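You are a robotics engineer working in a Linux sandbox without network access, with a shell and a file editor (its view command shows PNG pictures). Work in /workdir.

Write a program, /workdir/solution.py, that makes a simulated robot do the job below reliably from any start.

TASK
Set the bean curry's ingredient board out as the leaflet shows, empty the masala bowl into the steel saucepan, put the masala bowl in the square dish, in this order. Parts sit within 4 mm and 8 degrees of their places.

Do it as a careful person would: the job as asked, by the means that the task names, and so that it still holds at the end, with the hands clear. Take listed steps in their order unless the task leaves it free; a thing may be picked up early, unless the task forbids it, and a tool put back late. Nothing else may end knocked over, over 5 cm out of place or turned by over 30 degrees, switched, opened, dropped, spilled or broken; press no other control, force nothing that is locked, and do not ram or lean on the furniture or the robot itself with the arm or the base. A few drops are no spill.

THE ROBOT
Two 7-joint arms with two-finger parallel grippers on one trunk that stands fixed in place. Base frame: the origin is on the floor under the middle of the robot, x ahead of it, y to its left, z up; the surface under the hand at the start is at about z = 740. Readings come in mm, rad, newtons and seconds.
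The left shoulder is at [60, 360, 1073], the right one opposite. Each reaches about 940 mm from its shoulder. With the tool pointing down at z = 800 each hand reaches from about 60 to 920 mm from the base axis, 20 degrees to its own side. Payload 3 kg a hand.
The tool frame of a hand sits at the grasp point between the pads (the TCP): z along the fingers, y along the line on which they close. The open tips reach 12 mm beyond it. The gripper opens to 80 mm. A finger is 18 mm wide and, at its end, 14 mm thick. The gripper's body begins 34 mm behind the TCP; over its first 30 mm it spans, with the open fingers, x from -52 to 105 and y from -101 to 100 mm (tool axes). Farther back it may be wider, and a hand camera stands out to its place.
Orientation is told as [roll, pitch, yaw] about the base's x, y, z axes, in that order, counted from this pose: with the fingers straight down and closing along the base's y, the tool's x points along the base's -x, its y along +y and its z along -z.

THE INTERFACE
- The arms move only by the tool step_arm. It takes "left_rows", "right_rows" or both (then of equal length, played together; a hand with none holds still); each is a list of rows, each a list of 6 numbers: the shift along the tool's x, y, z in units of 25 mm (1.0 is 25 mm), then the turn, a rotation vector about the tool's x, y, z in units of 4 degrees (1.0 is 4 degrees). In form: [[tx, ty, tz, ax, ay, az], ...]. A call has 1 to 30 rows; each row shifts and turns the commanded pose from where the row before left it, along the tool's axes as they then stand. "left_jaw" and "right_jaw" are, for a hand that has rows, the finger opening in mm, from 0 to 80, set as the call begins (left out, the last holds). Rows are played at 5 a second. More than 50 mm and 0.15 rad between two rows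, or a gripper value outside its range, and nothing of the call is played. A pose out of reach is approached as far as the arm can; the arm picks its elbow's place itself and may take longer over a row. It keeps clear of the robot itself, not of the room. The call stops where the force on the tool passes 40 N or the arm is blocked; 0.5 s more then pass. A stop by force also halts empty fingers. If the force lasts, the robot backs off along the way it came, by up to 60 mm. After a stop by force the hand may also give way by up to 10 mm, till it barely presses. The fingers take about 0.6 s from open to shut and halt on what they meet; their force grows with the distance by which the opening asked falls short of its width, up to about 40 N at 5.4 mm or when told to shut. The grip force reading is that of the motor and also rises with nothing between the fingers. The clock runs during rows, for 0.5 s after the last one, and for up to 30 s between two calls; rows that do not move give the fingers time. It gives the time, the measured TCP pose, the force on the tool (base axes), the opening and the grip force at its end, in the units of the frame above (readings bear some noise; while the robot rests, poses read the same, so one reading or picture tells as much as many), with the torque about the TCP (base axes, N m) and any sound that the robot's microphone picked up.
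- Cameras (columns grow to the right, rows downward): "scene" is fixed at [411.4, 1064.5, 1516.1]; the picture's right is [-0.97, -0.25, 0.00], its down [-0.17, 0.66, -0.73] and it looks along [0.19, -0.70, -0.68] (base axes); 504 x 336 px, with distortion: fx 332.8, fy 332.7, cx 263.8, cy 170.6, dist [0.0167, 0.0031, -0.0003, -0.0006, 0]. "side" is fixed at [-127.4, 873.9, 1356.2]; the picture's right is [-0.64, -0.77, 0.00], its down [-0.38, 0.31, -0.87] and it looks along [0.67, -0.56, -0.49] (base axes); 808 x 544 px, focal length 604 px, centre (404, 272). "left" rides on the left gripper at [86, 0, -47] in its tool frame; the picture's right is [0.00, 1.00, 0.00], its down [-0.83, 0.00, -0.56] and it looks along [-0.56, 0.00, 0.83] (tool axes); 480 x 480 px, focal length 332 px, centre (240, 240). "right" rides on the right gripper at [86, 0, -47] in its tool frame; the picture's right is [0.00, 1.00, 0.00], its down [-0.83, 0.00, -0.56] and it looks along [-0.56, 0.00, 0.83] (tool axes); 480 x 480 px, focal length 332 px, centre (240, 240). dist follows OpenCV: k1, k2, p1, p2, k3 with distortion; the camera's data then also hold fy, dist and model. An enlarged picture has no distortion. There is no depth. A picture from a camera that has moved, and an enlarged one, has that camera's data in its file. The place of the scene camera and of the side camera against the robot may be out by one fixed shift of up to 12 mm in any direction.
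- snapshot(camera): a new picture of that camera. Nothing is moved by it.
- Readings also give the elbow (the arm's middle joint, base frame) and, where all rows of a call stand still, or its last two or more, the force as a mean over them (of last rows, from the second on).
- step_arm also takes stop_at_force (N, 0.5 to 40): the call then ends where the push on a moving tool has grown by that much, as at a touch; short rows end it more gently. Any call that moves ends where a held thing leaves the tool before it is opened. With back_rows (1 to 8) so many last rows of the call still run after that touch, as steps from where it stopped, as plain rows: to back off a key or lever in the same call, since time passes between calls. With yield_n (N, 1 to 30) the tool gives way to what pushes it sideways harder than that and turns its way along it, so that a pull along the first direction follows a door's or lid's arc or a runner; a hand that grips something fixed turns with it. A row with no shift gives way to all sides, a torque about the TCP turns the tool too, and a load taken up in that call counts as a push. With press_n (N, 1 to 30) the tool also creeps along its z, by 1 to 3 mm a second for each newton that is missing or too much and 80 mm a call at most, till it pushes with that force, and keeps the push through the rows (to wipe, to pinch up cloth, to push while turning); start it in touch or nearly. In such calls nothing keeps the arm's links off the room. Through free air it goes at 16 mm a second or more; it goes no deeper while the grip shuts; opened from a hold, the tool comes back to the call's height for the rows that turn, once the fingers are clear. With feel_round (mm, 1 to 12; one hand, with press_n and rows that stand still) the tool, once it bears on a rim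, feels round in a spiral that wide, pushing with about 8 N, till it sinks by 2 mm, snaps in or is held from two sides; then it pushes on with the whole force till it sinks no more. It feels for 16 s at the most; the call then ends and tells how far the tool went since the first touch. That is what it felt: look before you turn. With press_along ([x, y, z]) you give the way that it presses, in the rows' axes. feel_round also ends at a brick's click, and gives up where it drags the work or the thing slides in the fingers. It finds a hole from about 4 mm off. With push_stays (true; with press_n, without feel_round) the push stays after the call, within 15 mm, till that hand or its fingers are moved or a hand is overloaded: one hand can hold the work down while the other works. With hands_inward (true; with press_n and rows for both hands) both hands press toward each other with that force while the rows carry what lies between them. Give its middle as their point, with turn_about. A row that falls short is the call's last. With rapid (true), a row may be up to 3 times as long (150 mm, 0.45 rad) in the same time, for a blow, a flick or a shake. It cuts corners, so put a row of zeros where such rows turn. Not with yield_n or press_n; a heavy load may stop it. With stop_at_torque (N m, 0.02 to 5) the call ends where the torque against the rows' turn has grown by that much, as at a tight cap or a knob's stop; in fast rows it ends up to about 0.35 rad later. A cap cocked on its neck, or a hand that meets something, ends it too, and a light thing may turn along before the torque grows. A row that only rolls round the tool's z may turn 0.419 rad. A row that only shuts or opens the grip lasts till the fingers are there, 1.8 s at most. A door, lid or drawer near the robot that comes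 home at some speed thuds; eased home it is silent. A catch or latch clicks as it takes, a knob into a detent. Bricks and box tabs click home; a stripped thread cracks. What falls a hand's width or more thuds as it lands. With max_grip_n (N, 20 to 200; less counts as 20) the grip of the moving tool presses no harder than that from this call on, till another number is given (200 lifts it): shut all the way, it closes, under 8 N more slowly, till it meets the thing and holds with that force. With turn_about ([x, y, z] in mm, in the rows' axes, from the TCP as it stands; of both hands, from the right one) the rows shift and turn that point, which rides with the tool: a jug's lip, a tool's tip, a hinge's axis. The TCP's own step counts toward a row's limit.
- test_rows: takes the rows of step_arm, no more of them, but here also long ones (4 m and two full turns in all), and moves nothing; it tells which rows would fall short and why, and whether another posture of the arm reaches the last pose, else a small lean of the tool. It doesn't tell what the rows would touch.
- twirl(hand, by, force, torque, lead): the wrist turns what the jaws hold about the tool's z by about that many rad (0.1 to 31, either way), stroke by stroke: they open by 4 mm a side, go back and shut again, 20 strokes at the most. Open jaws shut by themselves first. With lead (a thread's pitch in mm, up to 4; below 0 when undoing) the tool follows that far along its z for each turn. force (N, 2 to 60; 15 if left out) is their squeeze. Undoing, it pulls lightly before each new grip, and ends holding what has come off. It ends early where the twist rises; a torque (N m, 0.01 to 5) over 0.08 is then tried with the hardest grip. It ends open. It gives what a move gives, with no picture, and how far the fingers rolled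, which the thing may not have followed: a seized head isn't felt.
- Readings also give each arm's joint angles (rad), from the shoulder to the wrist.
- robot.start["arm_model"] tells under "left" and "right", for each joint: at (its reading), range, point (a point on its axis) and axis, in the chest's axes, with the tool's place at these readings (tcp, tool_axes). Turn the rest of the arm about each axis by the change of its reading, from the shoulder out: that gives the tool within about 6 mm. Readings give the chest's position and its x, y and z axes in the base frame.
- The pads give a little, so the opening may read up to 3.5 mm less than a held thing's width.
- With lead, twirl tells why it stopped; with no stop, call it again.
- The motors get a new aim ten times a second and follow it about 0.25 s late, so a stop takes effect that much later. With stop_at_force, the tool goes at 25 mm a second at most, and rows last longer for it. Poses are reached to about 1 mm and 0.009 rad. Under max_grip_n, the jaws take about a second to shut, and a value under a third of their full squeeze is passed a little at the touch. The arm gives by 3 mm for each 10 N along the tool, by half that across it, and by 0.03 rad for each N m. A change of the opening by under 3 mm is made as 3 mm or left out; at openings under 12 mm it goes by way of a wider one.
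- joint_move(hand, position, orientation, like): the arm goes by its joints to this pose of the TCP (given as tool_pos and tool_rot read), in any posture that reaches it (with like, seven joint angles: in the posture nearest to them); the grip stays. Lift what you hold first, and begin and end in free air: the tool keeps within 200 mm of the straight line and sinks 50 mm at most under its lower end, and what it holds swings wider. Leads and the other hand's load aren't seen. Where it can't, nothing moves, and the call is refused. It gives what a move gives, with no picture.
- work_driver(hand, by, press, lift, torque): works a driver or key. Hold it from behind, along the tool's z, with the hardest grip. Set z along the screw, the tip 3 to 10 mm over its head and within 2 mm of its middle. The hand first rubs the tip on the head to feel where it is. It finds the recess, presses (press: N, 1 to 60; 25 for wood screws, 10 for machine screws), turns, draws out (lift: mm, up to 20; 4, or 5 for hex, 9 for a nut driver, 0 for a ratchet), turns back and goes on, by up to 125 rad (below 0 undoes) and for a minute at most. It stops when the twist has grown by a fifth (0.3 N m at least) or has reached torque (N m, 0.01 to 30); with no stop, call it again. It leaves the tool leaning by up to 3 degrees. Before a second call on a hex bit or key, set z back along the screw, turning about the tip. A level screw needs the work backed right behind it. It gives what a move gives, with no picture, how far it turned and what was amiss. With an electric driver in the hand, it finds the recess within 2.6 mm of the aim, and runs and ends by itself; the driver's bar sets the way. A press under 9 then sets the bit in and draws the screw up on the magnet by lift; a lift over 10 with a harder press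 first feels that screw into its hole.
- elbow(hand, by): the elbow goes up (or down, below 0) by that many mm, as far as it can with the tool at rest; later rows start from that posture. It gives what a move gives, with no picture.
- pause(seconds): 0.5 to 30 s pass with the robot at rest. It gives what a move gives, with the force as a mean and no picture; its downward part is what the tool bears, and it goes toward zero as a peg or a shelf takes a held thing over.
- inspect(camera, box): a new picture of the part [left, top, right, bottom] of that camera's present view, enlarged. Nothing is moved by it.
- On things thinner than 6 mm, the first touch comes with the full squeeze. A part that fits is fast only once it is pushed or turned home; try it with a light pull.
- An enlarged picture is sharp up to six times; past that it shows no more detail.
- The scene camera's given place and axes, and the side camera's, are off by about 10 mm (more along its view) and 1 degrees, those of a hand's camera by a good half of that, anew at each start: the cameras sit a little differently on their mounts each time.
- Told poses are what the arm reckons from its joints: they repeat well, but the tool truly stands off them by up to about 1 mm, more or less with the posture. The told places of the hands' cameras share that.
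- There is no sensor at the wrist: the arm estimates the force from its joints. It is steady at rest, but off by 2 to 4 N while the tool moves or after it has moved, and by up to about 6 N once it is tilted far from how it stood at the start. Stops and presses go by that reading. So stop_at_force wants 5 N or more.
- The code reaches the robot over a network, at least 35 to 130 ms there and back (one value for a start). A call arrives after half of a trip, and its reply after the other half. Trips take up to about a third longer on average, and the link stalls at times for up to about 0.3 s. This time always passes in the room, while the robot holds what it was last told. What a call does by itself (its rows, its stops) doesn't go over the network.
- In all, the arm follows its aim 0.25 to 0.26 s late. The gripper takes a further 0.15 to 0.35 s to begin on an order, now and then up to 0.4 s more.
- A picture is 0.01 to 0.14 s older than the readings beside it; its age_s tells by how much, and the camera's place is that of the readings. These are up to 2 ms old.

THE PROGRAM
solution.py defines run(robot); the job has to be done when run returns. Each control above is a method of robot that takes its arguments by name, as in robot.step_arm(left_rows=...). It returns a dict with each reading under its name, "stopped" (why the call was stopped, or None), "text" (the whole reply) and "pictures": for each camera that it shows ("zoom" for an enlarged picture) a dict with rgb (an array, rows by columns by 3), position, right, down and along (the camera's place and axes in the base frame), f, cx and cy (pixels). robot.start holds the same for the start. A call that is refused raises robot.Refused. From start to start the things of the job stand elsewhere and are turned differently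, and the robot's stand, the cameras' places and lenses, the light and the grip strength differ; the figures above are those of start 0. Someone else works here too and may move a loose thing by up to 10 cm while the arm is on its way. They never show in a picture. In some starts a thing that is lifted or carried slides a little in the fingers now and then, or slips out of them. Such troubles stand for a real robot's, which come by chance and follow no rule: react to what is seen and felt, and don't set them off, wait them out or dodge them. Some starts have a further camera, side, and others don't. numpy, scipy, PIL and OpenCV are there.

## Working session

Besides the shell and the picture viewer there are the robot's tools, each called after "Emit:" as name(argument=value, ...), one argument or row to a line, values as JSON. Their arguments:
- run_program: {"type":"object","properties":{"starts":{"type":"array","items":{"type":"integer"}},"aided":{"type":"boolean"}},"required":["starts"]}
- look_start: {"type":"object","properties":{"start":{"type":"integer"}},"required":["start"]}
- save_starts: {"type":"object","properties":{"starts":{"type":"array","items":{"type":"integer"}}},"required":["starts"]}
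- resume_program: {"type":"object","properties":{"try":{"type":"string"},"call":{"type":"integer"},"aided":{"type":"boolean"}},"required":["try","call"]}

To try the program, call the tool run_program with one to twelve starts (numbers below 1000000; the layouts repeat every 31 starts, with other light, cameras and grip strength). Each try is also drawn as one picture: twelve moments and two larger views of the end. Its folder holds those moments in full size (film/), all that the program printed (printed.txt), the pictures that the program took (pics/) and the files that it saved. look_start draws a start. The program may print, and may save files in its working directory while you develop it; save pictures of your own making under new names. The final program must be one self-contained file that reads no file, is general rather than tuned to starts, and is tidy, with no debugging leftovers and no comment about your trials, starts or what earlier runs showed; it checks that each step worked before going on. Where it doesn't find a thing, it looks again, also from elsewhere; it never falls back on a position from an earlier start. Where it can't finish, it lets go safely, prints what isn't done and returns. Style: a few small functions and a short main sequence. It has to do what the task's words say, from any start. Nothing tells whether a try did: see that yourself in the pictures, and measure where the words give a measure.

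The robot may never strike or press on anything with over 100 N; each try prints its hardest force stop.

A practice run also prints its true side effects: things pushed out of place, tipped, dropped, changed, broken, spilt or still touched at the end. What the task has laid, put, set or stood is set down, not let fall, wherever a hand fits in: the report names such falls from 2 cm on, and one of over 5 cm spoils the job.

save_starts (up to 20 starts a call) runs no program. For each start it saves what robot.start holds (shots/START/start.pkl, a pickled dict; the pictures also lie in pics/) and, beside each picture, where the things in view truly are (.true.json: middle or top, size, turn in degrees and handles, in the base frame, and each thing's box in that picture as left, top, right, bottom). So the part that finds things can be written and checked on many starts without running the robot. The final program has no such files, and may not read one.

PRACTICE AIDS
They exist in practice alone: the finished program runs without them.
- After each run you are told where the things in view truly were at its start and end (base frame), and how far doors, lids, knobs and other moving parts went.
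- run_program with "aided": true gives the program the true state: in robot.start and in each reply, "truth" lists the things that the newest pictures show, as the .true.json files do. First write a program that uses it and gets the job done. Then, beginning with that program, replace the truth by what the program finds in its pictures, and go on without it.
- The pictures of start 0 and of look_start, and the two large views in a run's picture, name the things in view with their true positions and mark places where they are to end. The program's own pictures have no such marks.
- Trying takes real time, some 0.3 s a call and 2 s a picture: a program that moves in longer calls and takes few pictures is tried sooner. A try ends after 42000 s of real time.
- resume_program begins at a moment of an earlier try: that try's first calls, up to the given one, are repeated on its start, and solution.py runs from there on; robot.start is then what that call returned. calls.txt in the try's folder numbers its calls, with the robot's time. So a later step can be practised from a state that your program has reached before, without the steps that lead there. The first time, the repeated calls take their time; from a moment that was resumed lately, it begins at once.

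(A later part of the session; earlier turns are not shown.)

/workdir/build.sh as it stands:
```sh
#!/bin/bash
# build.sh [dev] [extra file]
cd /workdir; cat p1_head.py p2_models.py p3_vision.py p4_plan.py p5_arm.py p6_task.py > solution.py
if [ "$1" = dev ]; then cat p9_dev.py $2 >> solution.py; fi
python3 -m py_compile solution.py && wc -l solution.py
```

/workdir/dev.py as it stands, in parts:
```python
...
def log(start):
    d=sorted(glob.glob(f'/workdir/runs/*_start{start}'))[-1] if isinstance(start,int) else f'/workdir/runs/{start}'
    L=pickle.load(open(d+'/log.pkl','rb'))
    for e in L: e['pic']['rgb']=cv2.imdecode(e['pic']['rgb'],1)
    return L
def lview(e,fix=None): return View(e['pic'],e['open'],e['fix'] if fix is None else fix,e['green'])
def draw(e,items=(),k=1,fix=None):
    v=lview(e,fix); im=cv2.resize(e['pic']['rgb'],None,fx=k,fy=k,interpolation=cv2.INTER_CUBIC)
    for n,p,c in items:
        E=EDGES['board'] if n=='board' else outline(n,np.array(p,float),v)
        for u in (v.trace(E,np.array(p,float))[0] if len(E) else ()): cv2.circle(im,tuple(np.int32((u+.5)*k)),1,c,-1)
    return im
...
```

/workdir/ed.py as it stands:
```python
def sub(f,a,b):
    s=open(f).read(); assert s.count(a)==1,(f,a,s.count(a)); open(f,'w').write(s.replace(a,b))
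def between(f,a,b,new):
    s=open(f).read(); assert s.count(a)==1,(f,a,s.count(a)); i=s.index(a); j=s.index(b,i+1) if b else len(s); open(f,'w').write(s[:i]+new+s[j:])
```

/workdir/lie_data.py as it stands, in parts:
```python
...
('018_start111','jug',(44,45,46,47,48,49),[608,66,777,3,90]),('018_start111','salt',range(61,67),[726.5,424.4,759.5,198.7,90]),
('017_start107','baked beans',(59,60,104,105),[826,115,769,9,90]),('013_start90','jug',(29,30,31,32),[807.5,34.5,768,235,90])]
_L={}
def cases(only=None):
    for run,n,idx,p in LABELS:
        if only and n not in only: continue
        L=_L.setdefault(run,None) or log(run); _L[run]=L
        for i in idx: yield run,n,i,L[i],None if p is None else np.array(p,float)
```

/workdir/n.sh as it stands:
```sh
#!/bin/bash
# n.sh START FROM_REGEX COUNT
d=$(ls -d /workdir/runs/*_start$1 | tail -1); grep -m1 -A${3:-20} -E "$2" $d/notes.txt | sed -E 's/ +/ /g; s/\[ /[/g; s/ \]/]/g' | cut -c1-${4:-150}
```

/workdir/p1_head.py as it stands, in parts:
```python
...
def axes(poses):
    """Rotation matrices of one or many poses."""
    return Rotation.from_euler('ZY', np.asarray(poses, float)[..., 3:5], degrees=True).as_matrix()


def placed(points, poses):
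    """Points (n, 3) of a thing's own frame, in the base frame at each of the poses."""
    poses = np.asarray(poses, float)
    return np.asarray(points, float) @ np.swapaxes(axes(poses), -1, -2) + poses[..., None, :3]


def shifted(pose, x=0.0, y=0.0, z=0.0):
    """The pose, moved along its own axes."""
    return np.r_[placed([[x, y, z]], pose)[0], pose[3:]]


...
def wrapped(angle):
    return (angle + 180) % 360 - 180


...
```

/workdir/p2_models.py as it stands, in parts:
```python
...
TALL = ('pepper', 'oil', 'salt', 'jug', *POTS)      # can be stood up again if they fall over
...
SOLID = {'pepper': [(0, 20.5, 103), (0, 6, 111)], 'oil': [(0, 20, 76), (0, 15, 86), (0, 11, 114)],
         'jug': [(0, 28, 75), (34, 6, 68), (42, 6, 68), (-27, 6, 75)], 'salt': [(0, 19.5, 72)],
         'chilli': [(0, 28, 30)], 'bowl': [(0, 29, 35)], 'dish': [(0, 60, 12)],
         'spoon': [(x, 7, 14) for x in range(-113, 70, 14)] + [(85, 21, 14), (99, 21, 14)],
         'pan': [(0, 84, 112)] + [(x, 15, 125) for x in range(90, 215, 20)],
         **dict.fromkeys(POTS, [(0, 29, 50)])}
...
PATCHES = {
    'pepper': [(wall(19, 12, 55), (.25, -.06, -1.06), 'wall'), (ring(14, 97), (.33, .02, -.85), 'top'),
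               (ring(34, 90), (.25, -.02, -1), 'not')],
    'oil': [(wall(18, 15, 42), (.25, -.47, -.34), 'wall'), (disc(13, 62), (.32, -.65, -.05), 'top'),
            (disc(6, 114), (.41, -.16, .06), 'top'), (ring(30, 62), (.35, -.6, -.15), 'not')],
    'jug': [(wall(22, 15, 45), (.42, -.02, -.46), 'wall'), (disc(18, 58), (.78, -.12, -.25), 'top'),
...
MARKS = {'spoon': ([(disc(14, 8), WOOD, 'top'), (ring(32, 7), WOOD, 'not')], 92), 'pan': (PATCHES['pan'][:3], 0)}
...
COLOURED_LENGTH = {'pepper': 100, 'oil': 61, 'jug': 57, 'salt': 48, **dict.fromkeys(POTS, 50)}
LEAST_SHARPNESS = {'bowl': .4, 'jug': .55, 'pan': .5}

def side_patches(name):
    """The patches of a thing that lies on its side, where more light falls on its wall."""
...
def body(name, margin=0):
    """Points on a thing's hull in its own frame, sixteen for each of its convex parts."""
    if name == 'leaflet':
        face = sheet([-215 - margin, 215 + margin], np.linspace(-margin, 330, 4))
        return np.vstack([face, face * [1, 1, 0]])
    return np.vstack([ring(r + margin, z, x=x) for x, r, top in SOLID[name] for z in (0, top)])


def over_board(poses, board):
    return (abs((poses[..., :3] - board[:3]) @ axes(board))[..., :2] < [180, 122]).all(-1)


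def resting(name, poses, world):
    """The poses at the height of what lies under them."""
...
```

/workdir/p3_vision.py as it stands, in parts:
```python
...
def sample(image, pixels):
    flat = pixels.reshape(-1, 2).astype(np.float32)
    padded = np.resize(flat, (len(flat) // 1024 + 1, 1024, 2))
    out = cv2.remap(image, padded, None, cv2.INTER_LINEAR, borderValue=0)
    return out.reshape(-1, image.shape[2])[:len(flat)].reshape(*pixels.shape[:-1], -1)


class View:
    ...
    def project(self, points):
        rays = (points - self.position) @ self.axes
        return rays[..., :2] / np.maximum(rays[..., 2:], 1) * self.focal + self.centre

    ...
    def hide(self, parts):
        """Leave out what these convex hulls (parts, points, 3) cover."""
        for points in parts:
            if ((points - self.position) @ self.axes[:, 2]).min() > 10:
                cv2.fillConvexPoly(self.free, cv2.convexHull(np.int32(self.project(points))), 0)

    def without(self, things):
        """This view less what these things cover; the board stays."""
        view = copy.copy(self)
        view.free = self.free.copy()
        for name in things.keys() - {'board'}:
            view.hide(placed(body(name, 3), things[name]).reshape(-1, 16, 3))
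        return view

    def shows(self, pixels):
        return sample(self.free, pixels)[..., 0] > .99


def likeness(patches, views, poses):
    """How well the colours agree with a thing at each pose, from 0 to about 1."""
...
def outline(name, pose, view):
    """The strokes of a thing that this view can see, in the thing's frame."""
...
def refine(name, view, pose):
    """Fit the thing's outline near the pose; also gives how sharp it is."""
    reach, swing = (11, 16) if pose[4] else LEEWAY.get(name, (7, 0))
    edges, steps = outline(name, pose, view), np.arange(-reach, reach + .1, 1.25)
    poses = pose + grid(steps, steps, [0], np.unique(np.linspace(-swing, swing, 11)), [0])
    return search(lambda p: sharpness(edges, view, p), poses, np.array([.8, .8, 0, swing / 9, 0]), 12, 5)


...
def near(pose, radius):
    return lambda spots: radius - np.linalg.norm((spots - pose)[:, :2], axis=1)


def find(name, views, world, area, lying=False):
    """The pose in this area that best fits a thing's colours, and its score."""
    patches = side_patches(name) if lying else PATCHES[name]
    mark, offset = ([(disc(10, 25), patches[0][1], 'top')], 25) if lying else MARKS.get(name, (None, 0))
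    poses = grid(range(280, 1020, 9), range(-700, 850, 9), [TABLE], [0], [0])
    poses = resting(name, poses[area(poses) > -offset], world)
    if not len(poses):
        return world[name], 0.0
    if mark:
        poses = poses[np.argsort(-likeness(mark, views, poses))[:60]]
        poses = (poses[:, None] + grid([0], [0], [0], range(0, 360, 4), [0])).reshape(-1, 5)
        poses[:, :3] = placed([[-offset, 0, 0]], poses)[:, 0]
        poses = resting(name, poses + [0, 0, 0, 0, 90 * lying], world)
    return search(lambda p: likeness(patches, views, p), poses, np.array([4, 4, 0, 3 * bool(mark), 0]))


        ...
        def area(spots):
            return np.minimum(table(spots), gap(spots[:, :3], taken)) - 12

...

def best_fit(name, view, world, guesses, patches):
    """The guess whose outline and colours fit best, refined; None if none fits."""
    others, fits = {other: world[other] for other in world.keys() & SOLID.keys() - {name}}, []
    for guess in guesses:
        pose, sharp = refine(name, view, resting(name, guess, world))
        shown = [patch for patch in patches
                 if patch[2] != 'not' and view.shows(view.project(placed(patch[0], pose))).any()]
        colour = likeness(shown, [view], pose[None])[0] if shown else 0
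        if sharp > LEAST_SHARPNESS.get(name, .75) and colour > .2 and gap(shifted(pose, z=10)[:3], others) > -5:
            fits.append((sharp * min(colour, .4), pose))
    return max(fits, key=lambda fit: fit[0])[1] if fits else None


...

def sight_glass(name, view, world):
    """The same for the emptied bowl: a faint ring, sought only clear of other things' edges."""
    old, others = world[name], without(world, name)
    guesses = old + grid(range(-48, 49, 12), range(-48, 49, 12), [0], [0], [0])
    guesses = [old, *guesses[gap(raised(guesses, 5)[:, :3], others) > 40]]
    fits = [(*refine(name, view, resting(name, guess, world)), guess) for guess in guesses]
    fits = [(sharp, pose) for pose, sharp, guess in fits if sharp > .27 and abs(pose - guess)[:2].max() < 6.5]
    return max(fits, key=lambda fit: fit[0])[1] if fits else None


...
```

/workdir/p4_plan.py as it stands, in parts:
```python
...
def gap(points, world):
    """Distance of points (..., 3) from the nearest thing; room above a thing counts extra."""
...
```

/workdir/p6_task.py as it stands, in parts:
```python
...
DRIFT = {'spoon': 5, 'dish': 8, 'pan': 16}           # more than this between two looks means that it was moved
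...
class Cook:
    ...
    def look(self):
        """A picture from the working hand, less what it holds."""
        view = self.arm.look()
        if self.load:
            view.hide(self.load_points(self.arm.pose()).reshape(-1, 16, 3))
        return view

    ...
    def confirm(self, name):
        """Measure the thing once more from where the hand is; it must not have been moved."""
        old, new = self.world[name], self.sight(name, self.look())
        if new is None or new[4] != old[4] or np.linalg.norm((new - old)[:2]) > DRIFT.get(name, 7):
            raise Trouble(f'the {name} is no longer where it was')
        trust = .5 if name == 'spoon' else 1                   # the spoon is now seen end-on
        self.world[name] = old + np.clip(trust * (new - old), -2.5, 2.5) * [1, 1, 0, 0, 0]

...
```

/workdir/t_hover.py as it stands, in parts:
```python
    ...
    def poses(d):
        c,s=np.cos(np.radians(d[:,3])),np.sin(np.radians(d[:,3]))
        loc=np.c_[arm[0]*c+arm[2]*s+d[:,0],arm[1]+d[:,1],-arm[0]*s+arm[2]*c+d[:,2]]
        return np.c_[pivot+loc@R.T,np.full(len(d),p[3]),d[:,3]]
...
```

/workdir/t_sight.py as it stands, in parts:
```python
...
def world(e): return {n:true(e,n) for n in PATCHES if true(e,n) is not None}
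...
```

```bash
cd /workdir; cat > e1.py <<'EOF'
from ed import *
sub('lie_data.py',"[826,115,769,9,90]","[849,146,769,272,90]")
sub('lie_data.py',"[807.5,34.5,768,235,90]","[815,-7,768,147,90]")
between('p3_vision.py',"def best_fit(","def sight_glass(",'''def best_fit(name, view, world, guesses):
    """The guess whose outline and colours fit best, refined, and its sharpness; (None, 0) if none fits."""
    lying, others = guesses[0][4] > 0, {other: world[other] for other in world.keys() & SOLID.keys() - {name}}
    if lying:
        view, patches = view.without(without(world, name)), side_patches(name)
    else:
        patches = [patch for patch in PATCHES[name] if patch[2] != 'not']
    least, fits = LEAST_SHARPNESS.get(name, .75) - .15 * lying, [(0, None, 0)]
    for guess in guesses:
        pose, sharp = refine(name, view, resting(name, guess, world))
        shown = [patch for patch in patches if view.shows(view.project(placed(patch[0], pose))).any()]
        colour = likeness(shown, [view], pose[None])[0] if any(patch[2] != 'not' for patch in shown) else 0
        if sharp > least and colour > .2 and gap(shifted(pose, z=10)[:3], others) > -5:
            fits.append((sharp * min(colour, .8 if lying else .4), pose, sharp))
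    return max(fits, key=lambda fit: fit[0])[1:]


def sight(name, view, world):
    """The thing's exact pose at or near the place where it was last seen, upright or fallen; or None."""
    old = world[name]
    guesses = [old * [1, 1, 1, 1, 0]] + [find(name, [view], world, near(old, radius))[0] for radius in (25, 130)]
    fits = [best_fit(name, view, world, guesses)]
    if name in TALL and fits[0][1] < 1.2:
        clear, middle = view.without(without(world, name)), COLOURED_LENGTH[name] / 2
        for radius in (70, 160):
            centre = shifted(find(name, [clear], world, near(old, radius), lying=True)[0], z=middle)
            guesses = [shifted(np.r_[centre[:3], yaw, 90], z=-middle) for yaw in range(0, 360, 30)]
            fits.append(best_fit(name, view, world, guesses))
    return max(fits, key=lambda fit: fit[1])[0]


''')
sub('p6_task.py','''        old, new = self.world[name], self.sight(name, self.look())
        if new is None or new[4] != old[4] or np.linalg.norm((new - old)[:2]) > DRIFT.get(name, 7):
''','''        old, view = self.world[name], self.look()
        new = best_fit(name, view, self.world, [old])[0] if old[4] else self.sight(name, view)
        if new is None or new[4] != old[4] or np.linalg.norm((new - old)[:2]) > DRIFT.get(name, 12 if old[4] else 7):
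''')
EOF
python3 e1.py; cat > t_lie4.py <<'EOF'
from lie_data import *
import sys,time
out=[]
for run,n,i,e,p in cases():
    W=dict(e['world']); v=lview(e); close=np.linalg.norm(shifted(p,z=30)[:3]-v.position)<190
    if close: W[n]=p; q=best_fit(n,v,W,[p])[0]
    else:
        if np.linalg.norm((W[n]-p)[:2])>150 or W[n][4]: W[n]=resting(n,p*[1,1,1,1,0]+[20,-20,0,0,0],W)
        q=sight(n,v,W)
    s='None' if q is None else 'UPRIGHT' if not q[4] else f'{np.linalg.norm((shifted(q,z=30)-shifted(p,z=30))[:2]):3.0f} {wrapped(q[3]-p[3]):4.0f} z{q[2]:.0f}'
    if q is None or not q[4] or np.linalg.norm((q-p)[:2])>6: print(run[-3:],i,n,'confirm' if close else 'look',s)
EOF
cat > t_up.py <<'EOF'
from dev import *
import sys,re,time
# replay every sight of these runs and compare with what was noted then
for run in sys.argv[1:]:
    L=log(run); k=0; t0=time.time()
    for l in open(f'runs/{run}/notes.txt'):
        m=re.match(r'[\d.]+ sight (\d+) ([a-z ]+?) (None|\[[^\]]*\])',l)
        if m:
            i,n=int(m[1]),m[2]; e=L[i]; old=None if m[3]=='None' else np.array(m[3][1:-1].split(),float); v=lview(e)
            if e['load']: v.hide(placed((body(e['load'])-e['hold'][:3])@axes(np.r_[0,0,0,e['hold'][3:]]),np.asarray(placed([[0,0,0]],e['pose'])[0].tolist()+list(e['pose'][3:]))).reshape(-1,16,3))
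            q=sight(n,v,e['world']); k+=1
            if (q is None)!=(old is None) or (q is not None and (np.linalg.norm((q-old)[:2])>1 or q[4]!=old[4])): print(run,i,n,old,q,e.get('truth',{}).get(n))
    print(run,k,round(time.time()-t0),'s')
EOF
(python3 t_lie4.py > o1.txt & python3 t_up.py 017_start104 017_start105 017_start106 017_start96 017_start99 >o2.txt; wait); cat o1.txt o2.txt
```

```text
108 38 oil look None
108 47 jug look  12    2 z768
108 67 salt look   5    5 z760
108 85 chickpeas look  10 -172 z782
108 93 chickpeas look  93  145 z787
108 94 chickpeas look 104 -132 z787
108 95 chickpeas look  93   47 z787
109 57 jug look   8   -2 z768
111 35 oil confirm None
111 45 jug look   6    0 z777
111 47 jug look   5    2 z772
111 48 jug look   6    0 z777
111 49 jug look   5    4 z777
t90 32 jug look   9   -1 z768
017_start104 58 spoon None [503.35  82.54 758.    86.68   0.  ] [626. 238. 747.   0.   0.]
017_start104 35 15 s
017_start105 44 13 s
017_start106 37 14 s
017_start96 36 11 s
017_start99 70 pan [ 673.3 -244.9  740.   346.3    0. ] [ 676.7  -244.55  740.    348.97    0.  ] [ 671.63 -240.95  790.     -8.      6.  ]
017_start99 36 21 s
```

```bash
cd /workdir; ./n.sh 104 "sight 58" 8; cat > t1.py <<'EOF'
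from lie_data import *
ims=[]
e=log('017_start104')[58]; v=lview(e); W=e['world']; print(W['spoon'],W['board'])
for k in range(4):
    q=sight('spoon',v,W); print(q, None if q is None else best_fit('spoon',v,W,[q]))
    if q is not None: keep=q
ims.append(draw(e,[('spoon',W['spoon'],(0,255,0)),('spoon',[503.35,82.54,758.,86.68,0],(255,0,0))]))
for run,n,i,e,p in cases(('oil',)):
    if (run[-3:],i) in (('108',38),('111',35)):
        v=lview(e); c=v.without(without(e['world'],n)); q,s=refine(n,c,p); print(q,s,likeness(side_patches(n),[c],q[None]),len(outline(n,p,c)),len(outline(n,p,v)))
        im=draw(e,[(n,p,(255,0,0))]); im[c.free[...,0]<.5]//=2; ims.append(im)
tile(ims,3,'a')
EOF
python3 t1.py
```

```text
455.3 sight 58 spoon None d None
472.2 sight 59 spoon [624.7 238. 740. -1.6 0.] d [21.6 93.5] ERR [-1.3 0. -1.6]
492.2 sight 60 spoon [627. 237.5 740. 359.7 0.] d [2.4 -0.5] ERR [1. -0.5 -0.3]
509.2 sight 61 spoon [625.8 237.6 740. 359.6 0.] d [-1.2 0.1] ERR [-0.2 -0.4 -0.4]
516.1 pick spoon left [-80. 0. 14.5 0. 0.] [-80.1 -0.2 14.9 -359.9 0.] 12.8 21.3
522.2 fit_board 62 [599.2 18.5 -92.8] 0.96 ERR [0.2 -0.5 -0.8]
524.8 fit_board 63 [599.2 18.5 -92.7] 0.95 ERR [0.2 -0.5 -0.7]
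528.1 lower 0.2
535.5 sight 64 spoon [513. 25.1 751. -92.3 0.] d [-0.3 2.5] ERR [0. 0.1 0.7]
[603.07 144.52 758.   150.46   0.  ] [599.41  18.47 740.   -92.77   0.  ]
[503.33  82.58 758.    86.71   0.  ] (array([503.31,  82.62, 758.  ,  86.67,   0.  ]), np.float64(0.9103877796116042))
None None
[503.32  82.63 758.    86.68   0.  ] (array([503.31,  82.65, 758.  ,  86.69,   0.  ]), np.float64(0.9102686350087844))
[503.33  82.14 758.    86.64   0.  ] (array([503.33,  82.63, 758.  ,  86.72,   0.  ]), np.float64(0.9100507245759599))
[633.74 510.74 760.   107.97  90.  ] 0.9715236868361948 [0.27] 146 153
[681.09 145.8  760.    66.55  90.  ] 1.0231772950511497 [0.16] 153 153
```

View /workdir/v/a.png

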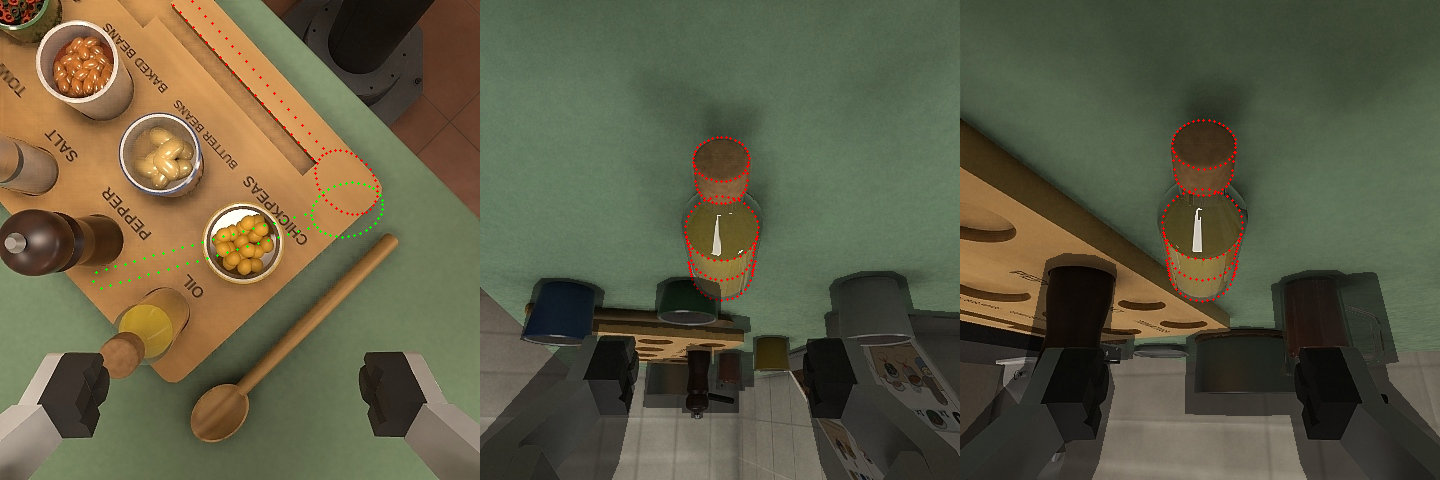

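```bash
cd /workdir; grep -n "spoon" runs/017_start104/notes.txt | sed -E 's/ +/ /g' | cut -c1-150 | head -5; cat > t1.py <<'EOF'
from dev import *
import re
L=log('017_start104'); e=L[58]; v=lview(e); W=e['world']
for i in range(8,60):
    if 'spoon' in L[i]['world'] and ('spoon' not in L[i-1]['world'] or abs(L[i]['world']['spoon']-L[i-1]['world']['spoon']).max()>1): print(i,L[i]['world']['spoon'],L[i]['truth']['spoon'])
T=np.array([626,238,740,0,0.]); F=np.array([503.3,82.6,758,86.7,0])
for p in (T,F): print([likeness([q],[v],p[None])[0].round(2) if q[2]!='not' else likeness([(q[0],q[1],'top')],[v],p[None])[0].round(2) for q in PATCHES['spoon']],likeness(PATCHES['spoon'],[v],p[None]),refine('spoon',v,p), likeness(MARKS['spoon'][0],[v],shifted(p,92)[None]))
print(np.median(sample(v.tint,v.project(placed(PATCHES['spoon'][0][0],T))),0))
for run in sorted(glob.glob('runs/01[57]_*')):
    L=log(run[5:]); out=[]
    for l in open(f'{run}/notes.txt'):
        m=re.match(r'[\d.]+ sight (\d+) (spoon) (\[[^\]]*\])',l)
        if m:
            e=L[int(m[1])]; p=np.array(m[3][1:-1].split(),float); v=lview(e); out.append(f"{'S' if p[2]>745 else 't'}{refine('spoon',v,p)[1]:.2f}/{likeness(PATCHES['spoon'],[v],p[None])[0]:.2f}")
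    print(run[5:],*out)
EOF
python3 t1.py
```

```text
79:455.3 sight 58 spoon None d None
80:472.2 sight 59 spoon [624.7 238. 740. -1.6 0. ] d [21.6 93.5] ERR [-1.3 0. -1.6]
81:492.2 sight 60 spoon [627. 237.5 740. 359.7 0. ] d [ 2.4 -0.5] ERR [ 1. -0.5 -0.3]
82:509.2 sight 61 spoon [625.8 237.6 740. 359.6 0. ] d [-1.2 0.1] ERR [-0.2 -0.4 -0.4]
83:516.1 pick spoon left [-80. 0. 14.5 0. 0. ] [ -80.1 -0.2 14.9 -359.9 0. ] 12.8 21.3
16 [631.68 236.   740.     0.19   0.  ] [626. 238. 747.   0.   0.]
49 [603.07 144.52 758.   150.46   0.  ] [626. 238. 747.   0.   0.]
[np.float64(0.47), np.float64(0.87), np.float64(0.04)] [0.63] (array([626.58, 237.56, 740.  ,  -0.3 ,   0.  ]), np.float64(1.5115269344960856)) [0.42]
[np.float64(0.94), np.float64(0.88), np.float64(0.78)] [0.23] (array([503.33,  82.68, 758.  ,  86.72,   0.  ]), np.float64(0.9105945153082864)) [0.52]
[ 0.41 -0.23 -0.24]
015_start100 t1.43/0.84 t1.21/0.59 S1.89/0.08
015_start102 t1.48/0.80 t1.39/0.88 S1.94/0.07
015_start103 t1.35/0.86 t1.32/0.83 S1.92/0.10
015_start94 t1.39/0.77 t1.36/0.83 t1.43/0.77 t1.33/0.80 S1.96/0.09
015_start95 t1.35/0.79 t1.35/0.85 t1.39/0.71 t1.35/0.85 S1.90/0.10
015_start96 t1.37/0.74 t1.38/0.81 S1.89/0.10
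015_start97 t1.29/0.86 t1.31/0.88 S1.72/0.10
015_start99 t1.31/0.82 t1.27/0.88 S1.60/0.07
017_start104 t1.24/0.71 t1.38/0.83 t1.37/0.83 S2.05/0.10
017_start105 t1.25/0.69 t1.31/0.78 S1.64/0.10 S1.69/0.10 S1.78/0.19 t1.45/0.34 t1.54/0.84 S1.87/0.10
017_start106 t1.34/0.79 t1.32/0.88 S1.84/0.07
017_start107
017_start119 t1.32/0.78 t1.31/0.85 S1.82/0.07
017_start123 t1.30/0.86 t1.25/0.89 S1.61/0.09
017_start96 t1.46/0.77 t1.43/0.85 t1.38/0.80 S1.95/0.10
017_start99 t1.32/0.81 t1.28/0.88 S1.62/0.07
```

```bash
cd /workdir; cat > e1.py <<'EOF'
from ed import *
between('p3_vision.py',"def best_fit(","def sight(",'''def best_fit(name, view, world, guesses):
    """The guess whose outline and colours fit best, refined, and its sharpness; (None, 0) if none fits."""
    lying, others = guesses[0][4] > 0, {other: world[other] for other in world.keys() & SOLID.keys() - {name}}
    view, patches = (view.without(without(world, name)), side_patches(name)) if lying else (view, PATCHES[name])
    least, fits = LEAST_SHARPNESS.get(name, .75) - .15 * lying, [(0, None, 0)]
    for guess in guesses:
        pose, sharp = refine(name, view, resting(name, guess, world))
        shown = [patch for patch in patches
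                 if patch[2] != 'not' and view.shows(view.project(placed(patch[0], pose))).any()]
        colour = likeness(shown, [view], pose[None])[0] if shown else 0
        if sharp > least and colour > .2 and gap(shifted(pose, z=10)[:3], others) > -5:
            fits.append((sharp * (likeness(patches, [view], pose[None])[0] if lying else min(colour, .4)), pose, sharp))
    return max(fits, key=lambda fit: fit[0])[1:]


''')
sub('p2_models.py',"{'bowl': .4, 'jug': .55, 'pan': .5}","{'bowl': .4, 'jug': .55, 'pan': .5, 'spoon': 1.05}")
sub('p3_vision.py',"    poses = resting(name, poses[area(poses) > -offset], world)\n","    wood_on_wood = over_board(poses, world['board']) & (name == 'spoon')\n    poses = resting(name, poses[(area(poses) > -offset) & ~wood_on_wood], world)\n")
EOF
python3 e1.py; (python3 t_lie4.py > o1.txt & python3 t_up.py 017_start104 017_start105 017_start106 017_start96 017_start99 017_start119 017_start123 015_start94 015_start95 015_start97 015_start100 015_start102 015_start103 >o2.txt; wait); cat o1.txt o2.txt
```

```text
108 38 oil look None
108 47 jug look  12    2 z768
108 67 salt look   5    5 z760
108 85 chickpeas look  10 -172 z782
108 93 chickpeas look  93  145 z787
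108 94 chickpeas look 104 -132 z787
108 95 chickpeas look  93   47 z787
109 57 jug look   8   -2 z768
111 35 oil confirm None
111 45 jug look   6    0 z777
111 47 jug look   5    2 z772
111 48 jug look   6    0 z777
111 49 jug look   5    4 z777
t90 32 jug look   9   -1 z768
017_start104 58 spoon None [626.58 237.55 740.    -0.28   0.  ] [626. 238. 747.   0.   0.]
017_start104 35 14 s
017_start105 61 spoon None [609.77 237.76 740.    -0.71   0.  ] [626. 238. 747.   0.   0.]
017_start105 44 13 s
017_start106 37 14 s
017_start96 36 10 s
017_start99 70 pan [ 673.3 -244.9  740.   346.3    0. ] [ 676.7  -244.55  740.    348.97    0.  ] [ 671.63 -240.95  790.     -8.      6.  ]
017_start99 36 21 s
017_start119 34 18 s
017_start123 33 18 s
015_start94 75 pan None [ 777.8  -376.73  740.    345.82    0.  ] [ 771.48 -374.92  796.    164.      4.  ]
015_start94 43 16 s
015_start95 54 baked beans None [733.12 467.76 769.   238.27  90.  ] [740. 429. 765.  86.   0.]
015_start95 38 13 s
015_start97 33 16 s
015_start100 65 bowl [ 466.9 -281.5  740.     0.     0. ] [ 465.77 -282.7   740.      0.      0.  ] [ 467. -284.  757.    8.    0.]
015_start100 33 12 s
015_start102 67 pan [ 814.8 -267.8  740.   300.5    0. ] [ 824.32 -270.71  740.    297.22    0.  ] [ 820.53 -267.09  788.    -65.      6.  ]
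015_start102 33 16 s
015_start103 37 11 s
```

```bash
cd /workdir; cat > t1.py <<'EOF'
from lie_data import *
for run,n,i,e,p in cases(('oil','salt','pepper')):
    v=lview(e)
    if np.linalg.norm(shifted(p,z=30)[:3]-v.position)<215:
        c=v.without(without(e['world'],n)); P=side_patches(n); px=c.project(placed(P[0][0],p))
        print(run[-3:],i,n,likeness(P[:1],[c],p[None]),np.median(sample(c.tint,px),0),P[0][1],c.shows(px).mean(), (c.position-p[:3])@axes(p))
EOF
python3 t1.py
```

```text
108 21 pepper [0.47] [ 0.33  0.04 -0.85] [ 0.32 -0.03 -0.68] 1.0 [-130.99   32.35    0.99]
108 23 pepper [0.36] [ 0.39 -0.03 -0.92] [ 0.32 -0.03 -0.68] 1.0 [-178.09    1.48   62.91]
108 33 oil [0.84] [ 0.3  -0.5   0.11] [ 0.32 -0.52  0.04] 0.6666666666666666 [-158.97   -0.03  164.16]
108 35 oil [0.64] [ 0.31 -0.67  0.01] [ 0.32 -0.52  0.04] 1.0 [-168.55   -6.9    -1.8 ]
108 38 oil [0.33] [ 0.29 -0.28  0.03] [ 0.32 -0.52  0.04] 0.8666666666666667 [-78.13  -1.07 207.34]
108 69 salt [0.83] [0.21 0.1  0.43] [0.24 0.11 0.29] 0.8666666666666667 [-79.09 -31.97 147.24]
109 46 oil [0.81] [ 0.3  -0.62  0.13] [ 0.32 -0.52  0.04] 1.0 [-163.33   -5.07   49.21]
109 77 salt [0.89] [0.2  0.11 0.45] [0.24 0.11 0.29] 0.8 [-134.75   -0.31  -67.88]
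109 79 salt [0.79] [0.21 0.12 0.53] [0.24 0.11 0.29] 1.0 [-134.42   31.01  116.89]
109 81 salt [0.85] [0.21 0.11 0.48] [0.24 0.11 0.29] 1.0 [-150.23  -30.4   109.91]
111 19 pepper [0.43] [ 0.39 -0.01 -0.95] [ 0.32 -0.03 -0.68] 1.0 [-154.48    8.26   38.7 ]
111 29 oil [0.5] [ 0.29 -0.36  0.06] [ 0.32 -0.52  0.04] 1.0 [-119.5    39.95   26.15]
111 31 oil [0.51] [ 0.29 -0.37  0.06] [ 0.32 -0.52  0.04] 1.0 [-120.2    41.58   27.91]
111 33 oil [0.79] [ 0.29 -0.47  0.16] [ 0.32 -0.52  0.04] 1.0 [-144.86  -19.61  157.48]
111 35 oil [0.18] [ 0.27 -0.24  0.21] [ 0.32 -0.52  0.04] 1.0 [-71.89   1.66 194.24]
111 62 salt [0.69] [0.22 0.1  0.39] [0.24 0.11 0.29] 1.0 [-143.61  -78.78   58.38]
111 64 salt [0.94] [0.21 0.1  0.39] [0.24 0.11 0.29] 1.0 [-144.11  -26.84  107.24]
111 66 salt [0.96] [0.21 0.09 0.29] [0.24 0.11 0.29] 1.0 [-144.59   42.45   90.06]
```

```bash
cd /workdir; cat > e1.py <<'EOF'
from ed import *
sub('p3_vision.py',"def best_fit(name, view, world, guesses):","def best_fit(name, view, world, guesses, least_colour=.2):")
sub('p3_vision.py',"colour > .2 and gap","colour > least_colour and gap")
sub('p3_vision.py',"fits.append(best_fit(name, view, world, guesses))\n","fits.append(best_fit(name, view, world, guesses, .3))\n")
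sub('p6_task.py',"best_fit(name, view, self.world, [old])[0]","best_fit(name, view, self.world, [old], .05)[0]")
sub('t_lie4.py',"best_fit(n,v,W,[p])[0]","best_fit(n,v,W,[p],.05)[0]")
sub('t_lie4.py',"<190","<215")
EOF
python3 e1.py; python3 t_lie4.py; ./build.sh dev
```

```text
108 47 jug look  12    1 z768
108 67 salt look   5    5 z760
108 85 chickpeas look  10 -172 z782
108 93 chickpeas look  93  144 z787
108 94 chickpeas look  97   51 z787
108 95 chickpeas look 100 -125 z787
109 57 jug look   8   -0 z768
111 45 jug confirm   6    0 z777
111 47 jug look   7    7 z772
111 48 jug look   6    0 z777
111 49 jug look   5    4 z777
107 105 baked beans look 127  -93 z769
t90 32 jug look   9   -1 z768
1316 solution.py
```

```bash
cd /workdir; cat > e1.py <<'EOF'
from ed import *
between('p3_vision.py',"def sight(","def sight_glass(",'''def sight(name, view, world):
    """The thing's exact pose at or near the place where it was last seen, upright or fallen; or None."""
    old = world[name]
    guesses = [old * [1, 1, 1, 1, 0]] + [find(name, [view], world, near(old, radius))[0] for radius in (25, 130)]
    fits = [best_fit(name, view, world, guesses)]
    if name in TALL and fits[0][1] < 1.2:
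        clear, middle = view.without(without(world, name)), COLOURED_LENGTH[name] / 2
        spots = [shifted(find(name, [clear], world, near(old, radius), True)[0], z=middle) for radius in (70, 160)]
        guesses = [shifted(np.r_[spot[:3], yaw, 90], z=-middle) for spot in spots for yaw in range(0, 360, 30)]
        fits.append(best_fit(name, view, world, guesses, .3))
    return max(fits, key=lambda fit: fit[1])[0]


''')
EOF
python3 e1.py; python3 t_lie4.py; ./build.sh dev
```

```text
108 47 jug look  12    1 z768
108 67 salt look   6    6 z760
108 85 chickpeas look  10 -172 z782
108 93 chickpeas look  93  145 z787
108 94 chickpeas look 105 -131 z787
108 95 chickpeas look  93   47 z787
109 57 jug look   8   -0 z768
111 45 jug confirm   6    0 z777
111 47 jug look   7    7 z772
111 48 jug look   6    0 z777
111 49 jug look   5    4 z777
t90 32 jug look   9   -1 z768
1315 solution.py
```

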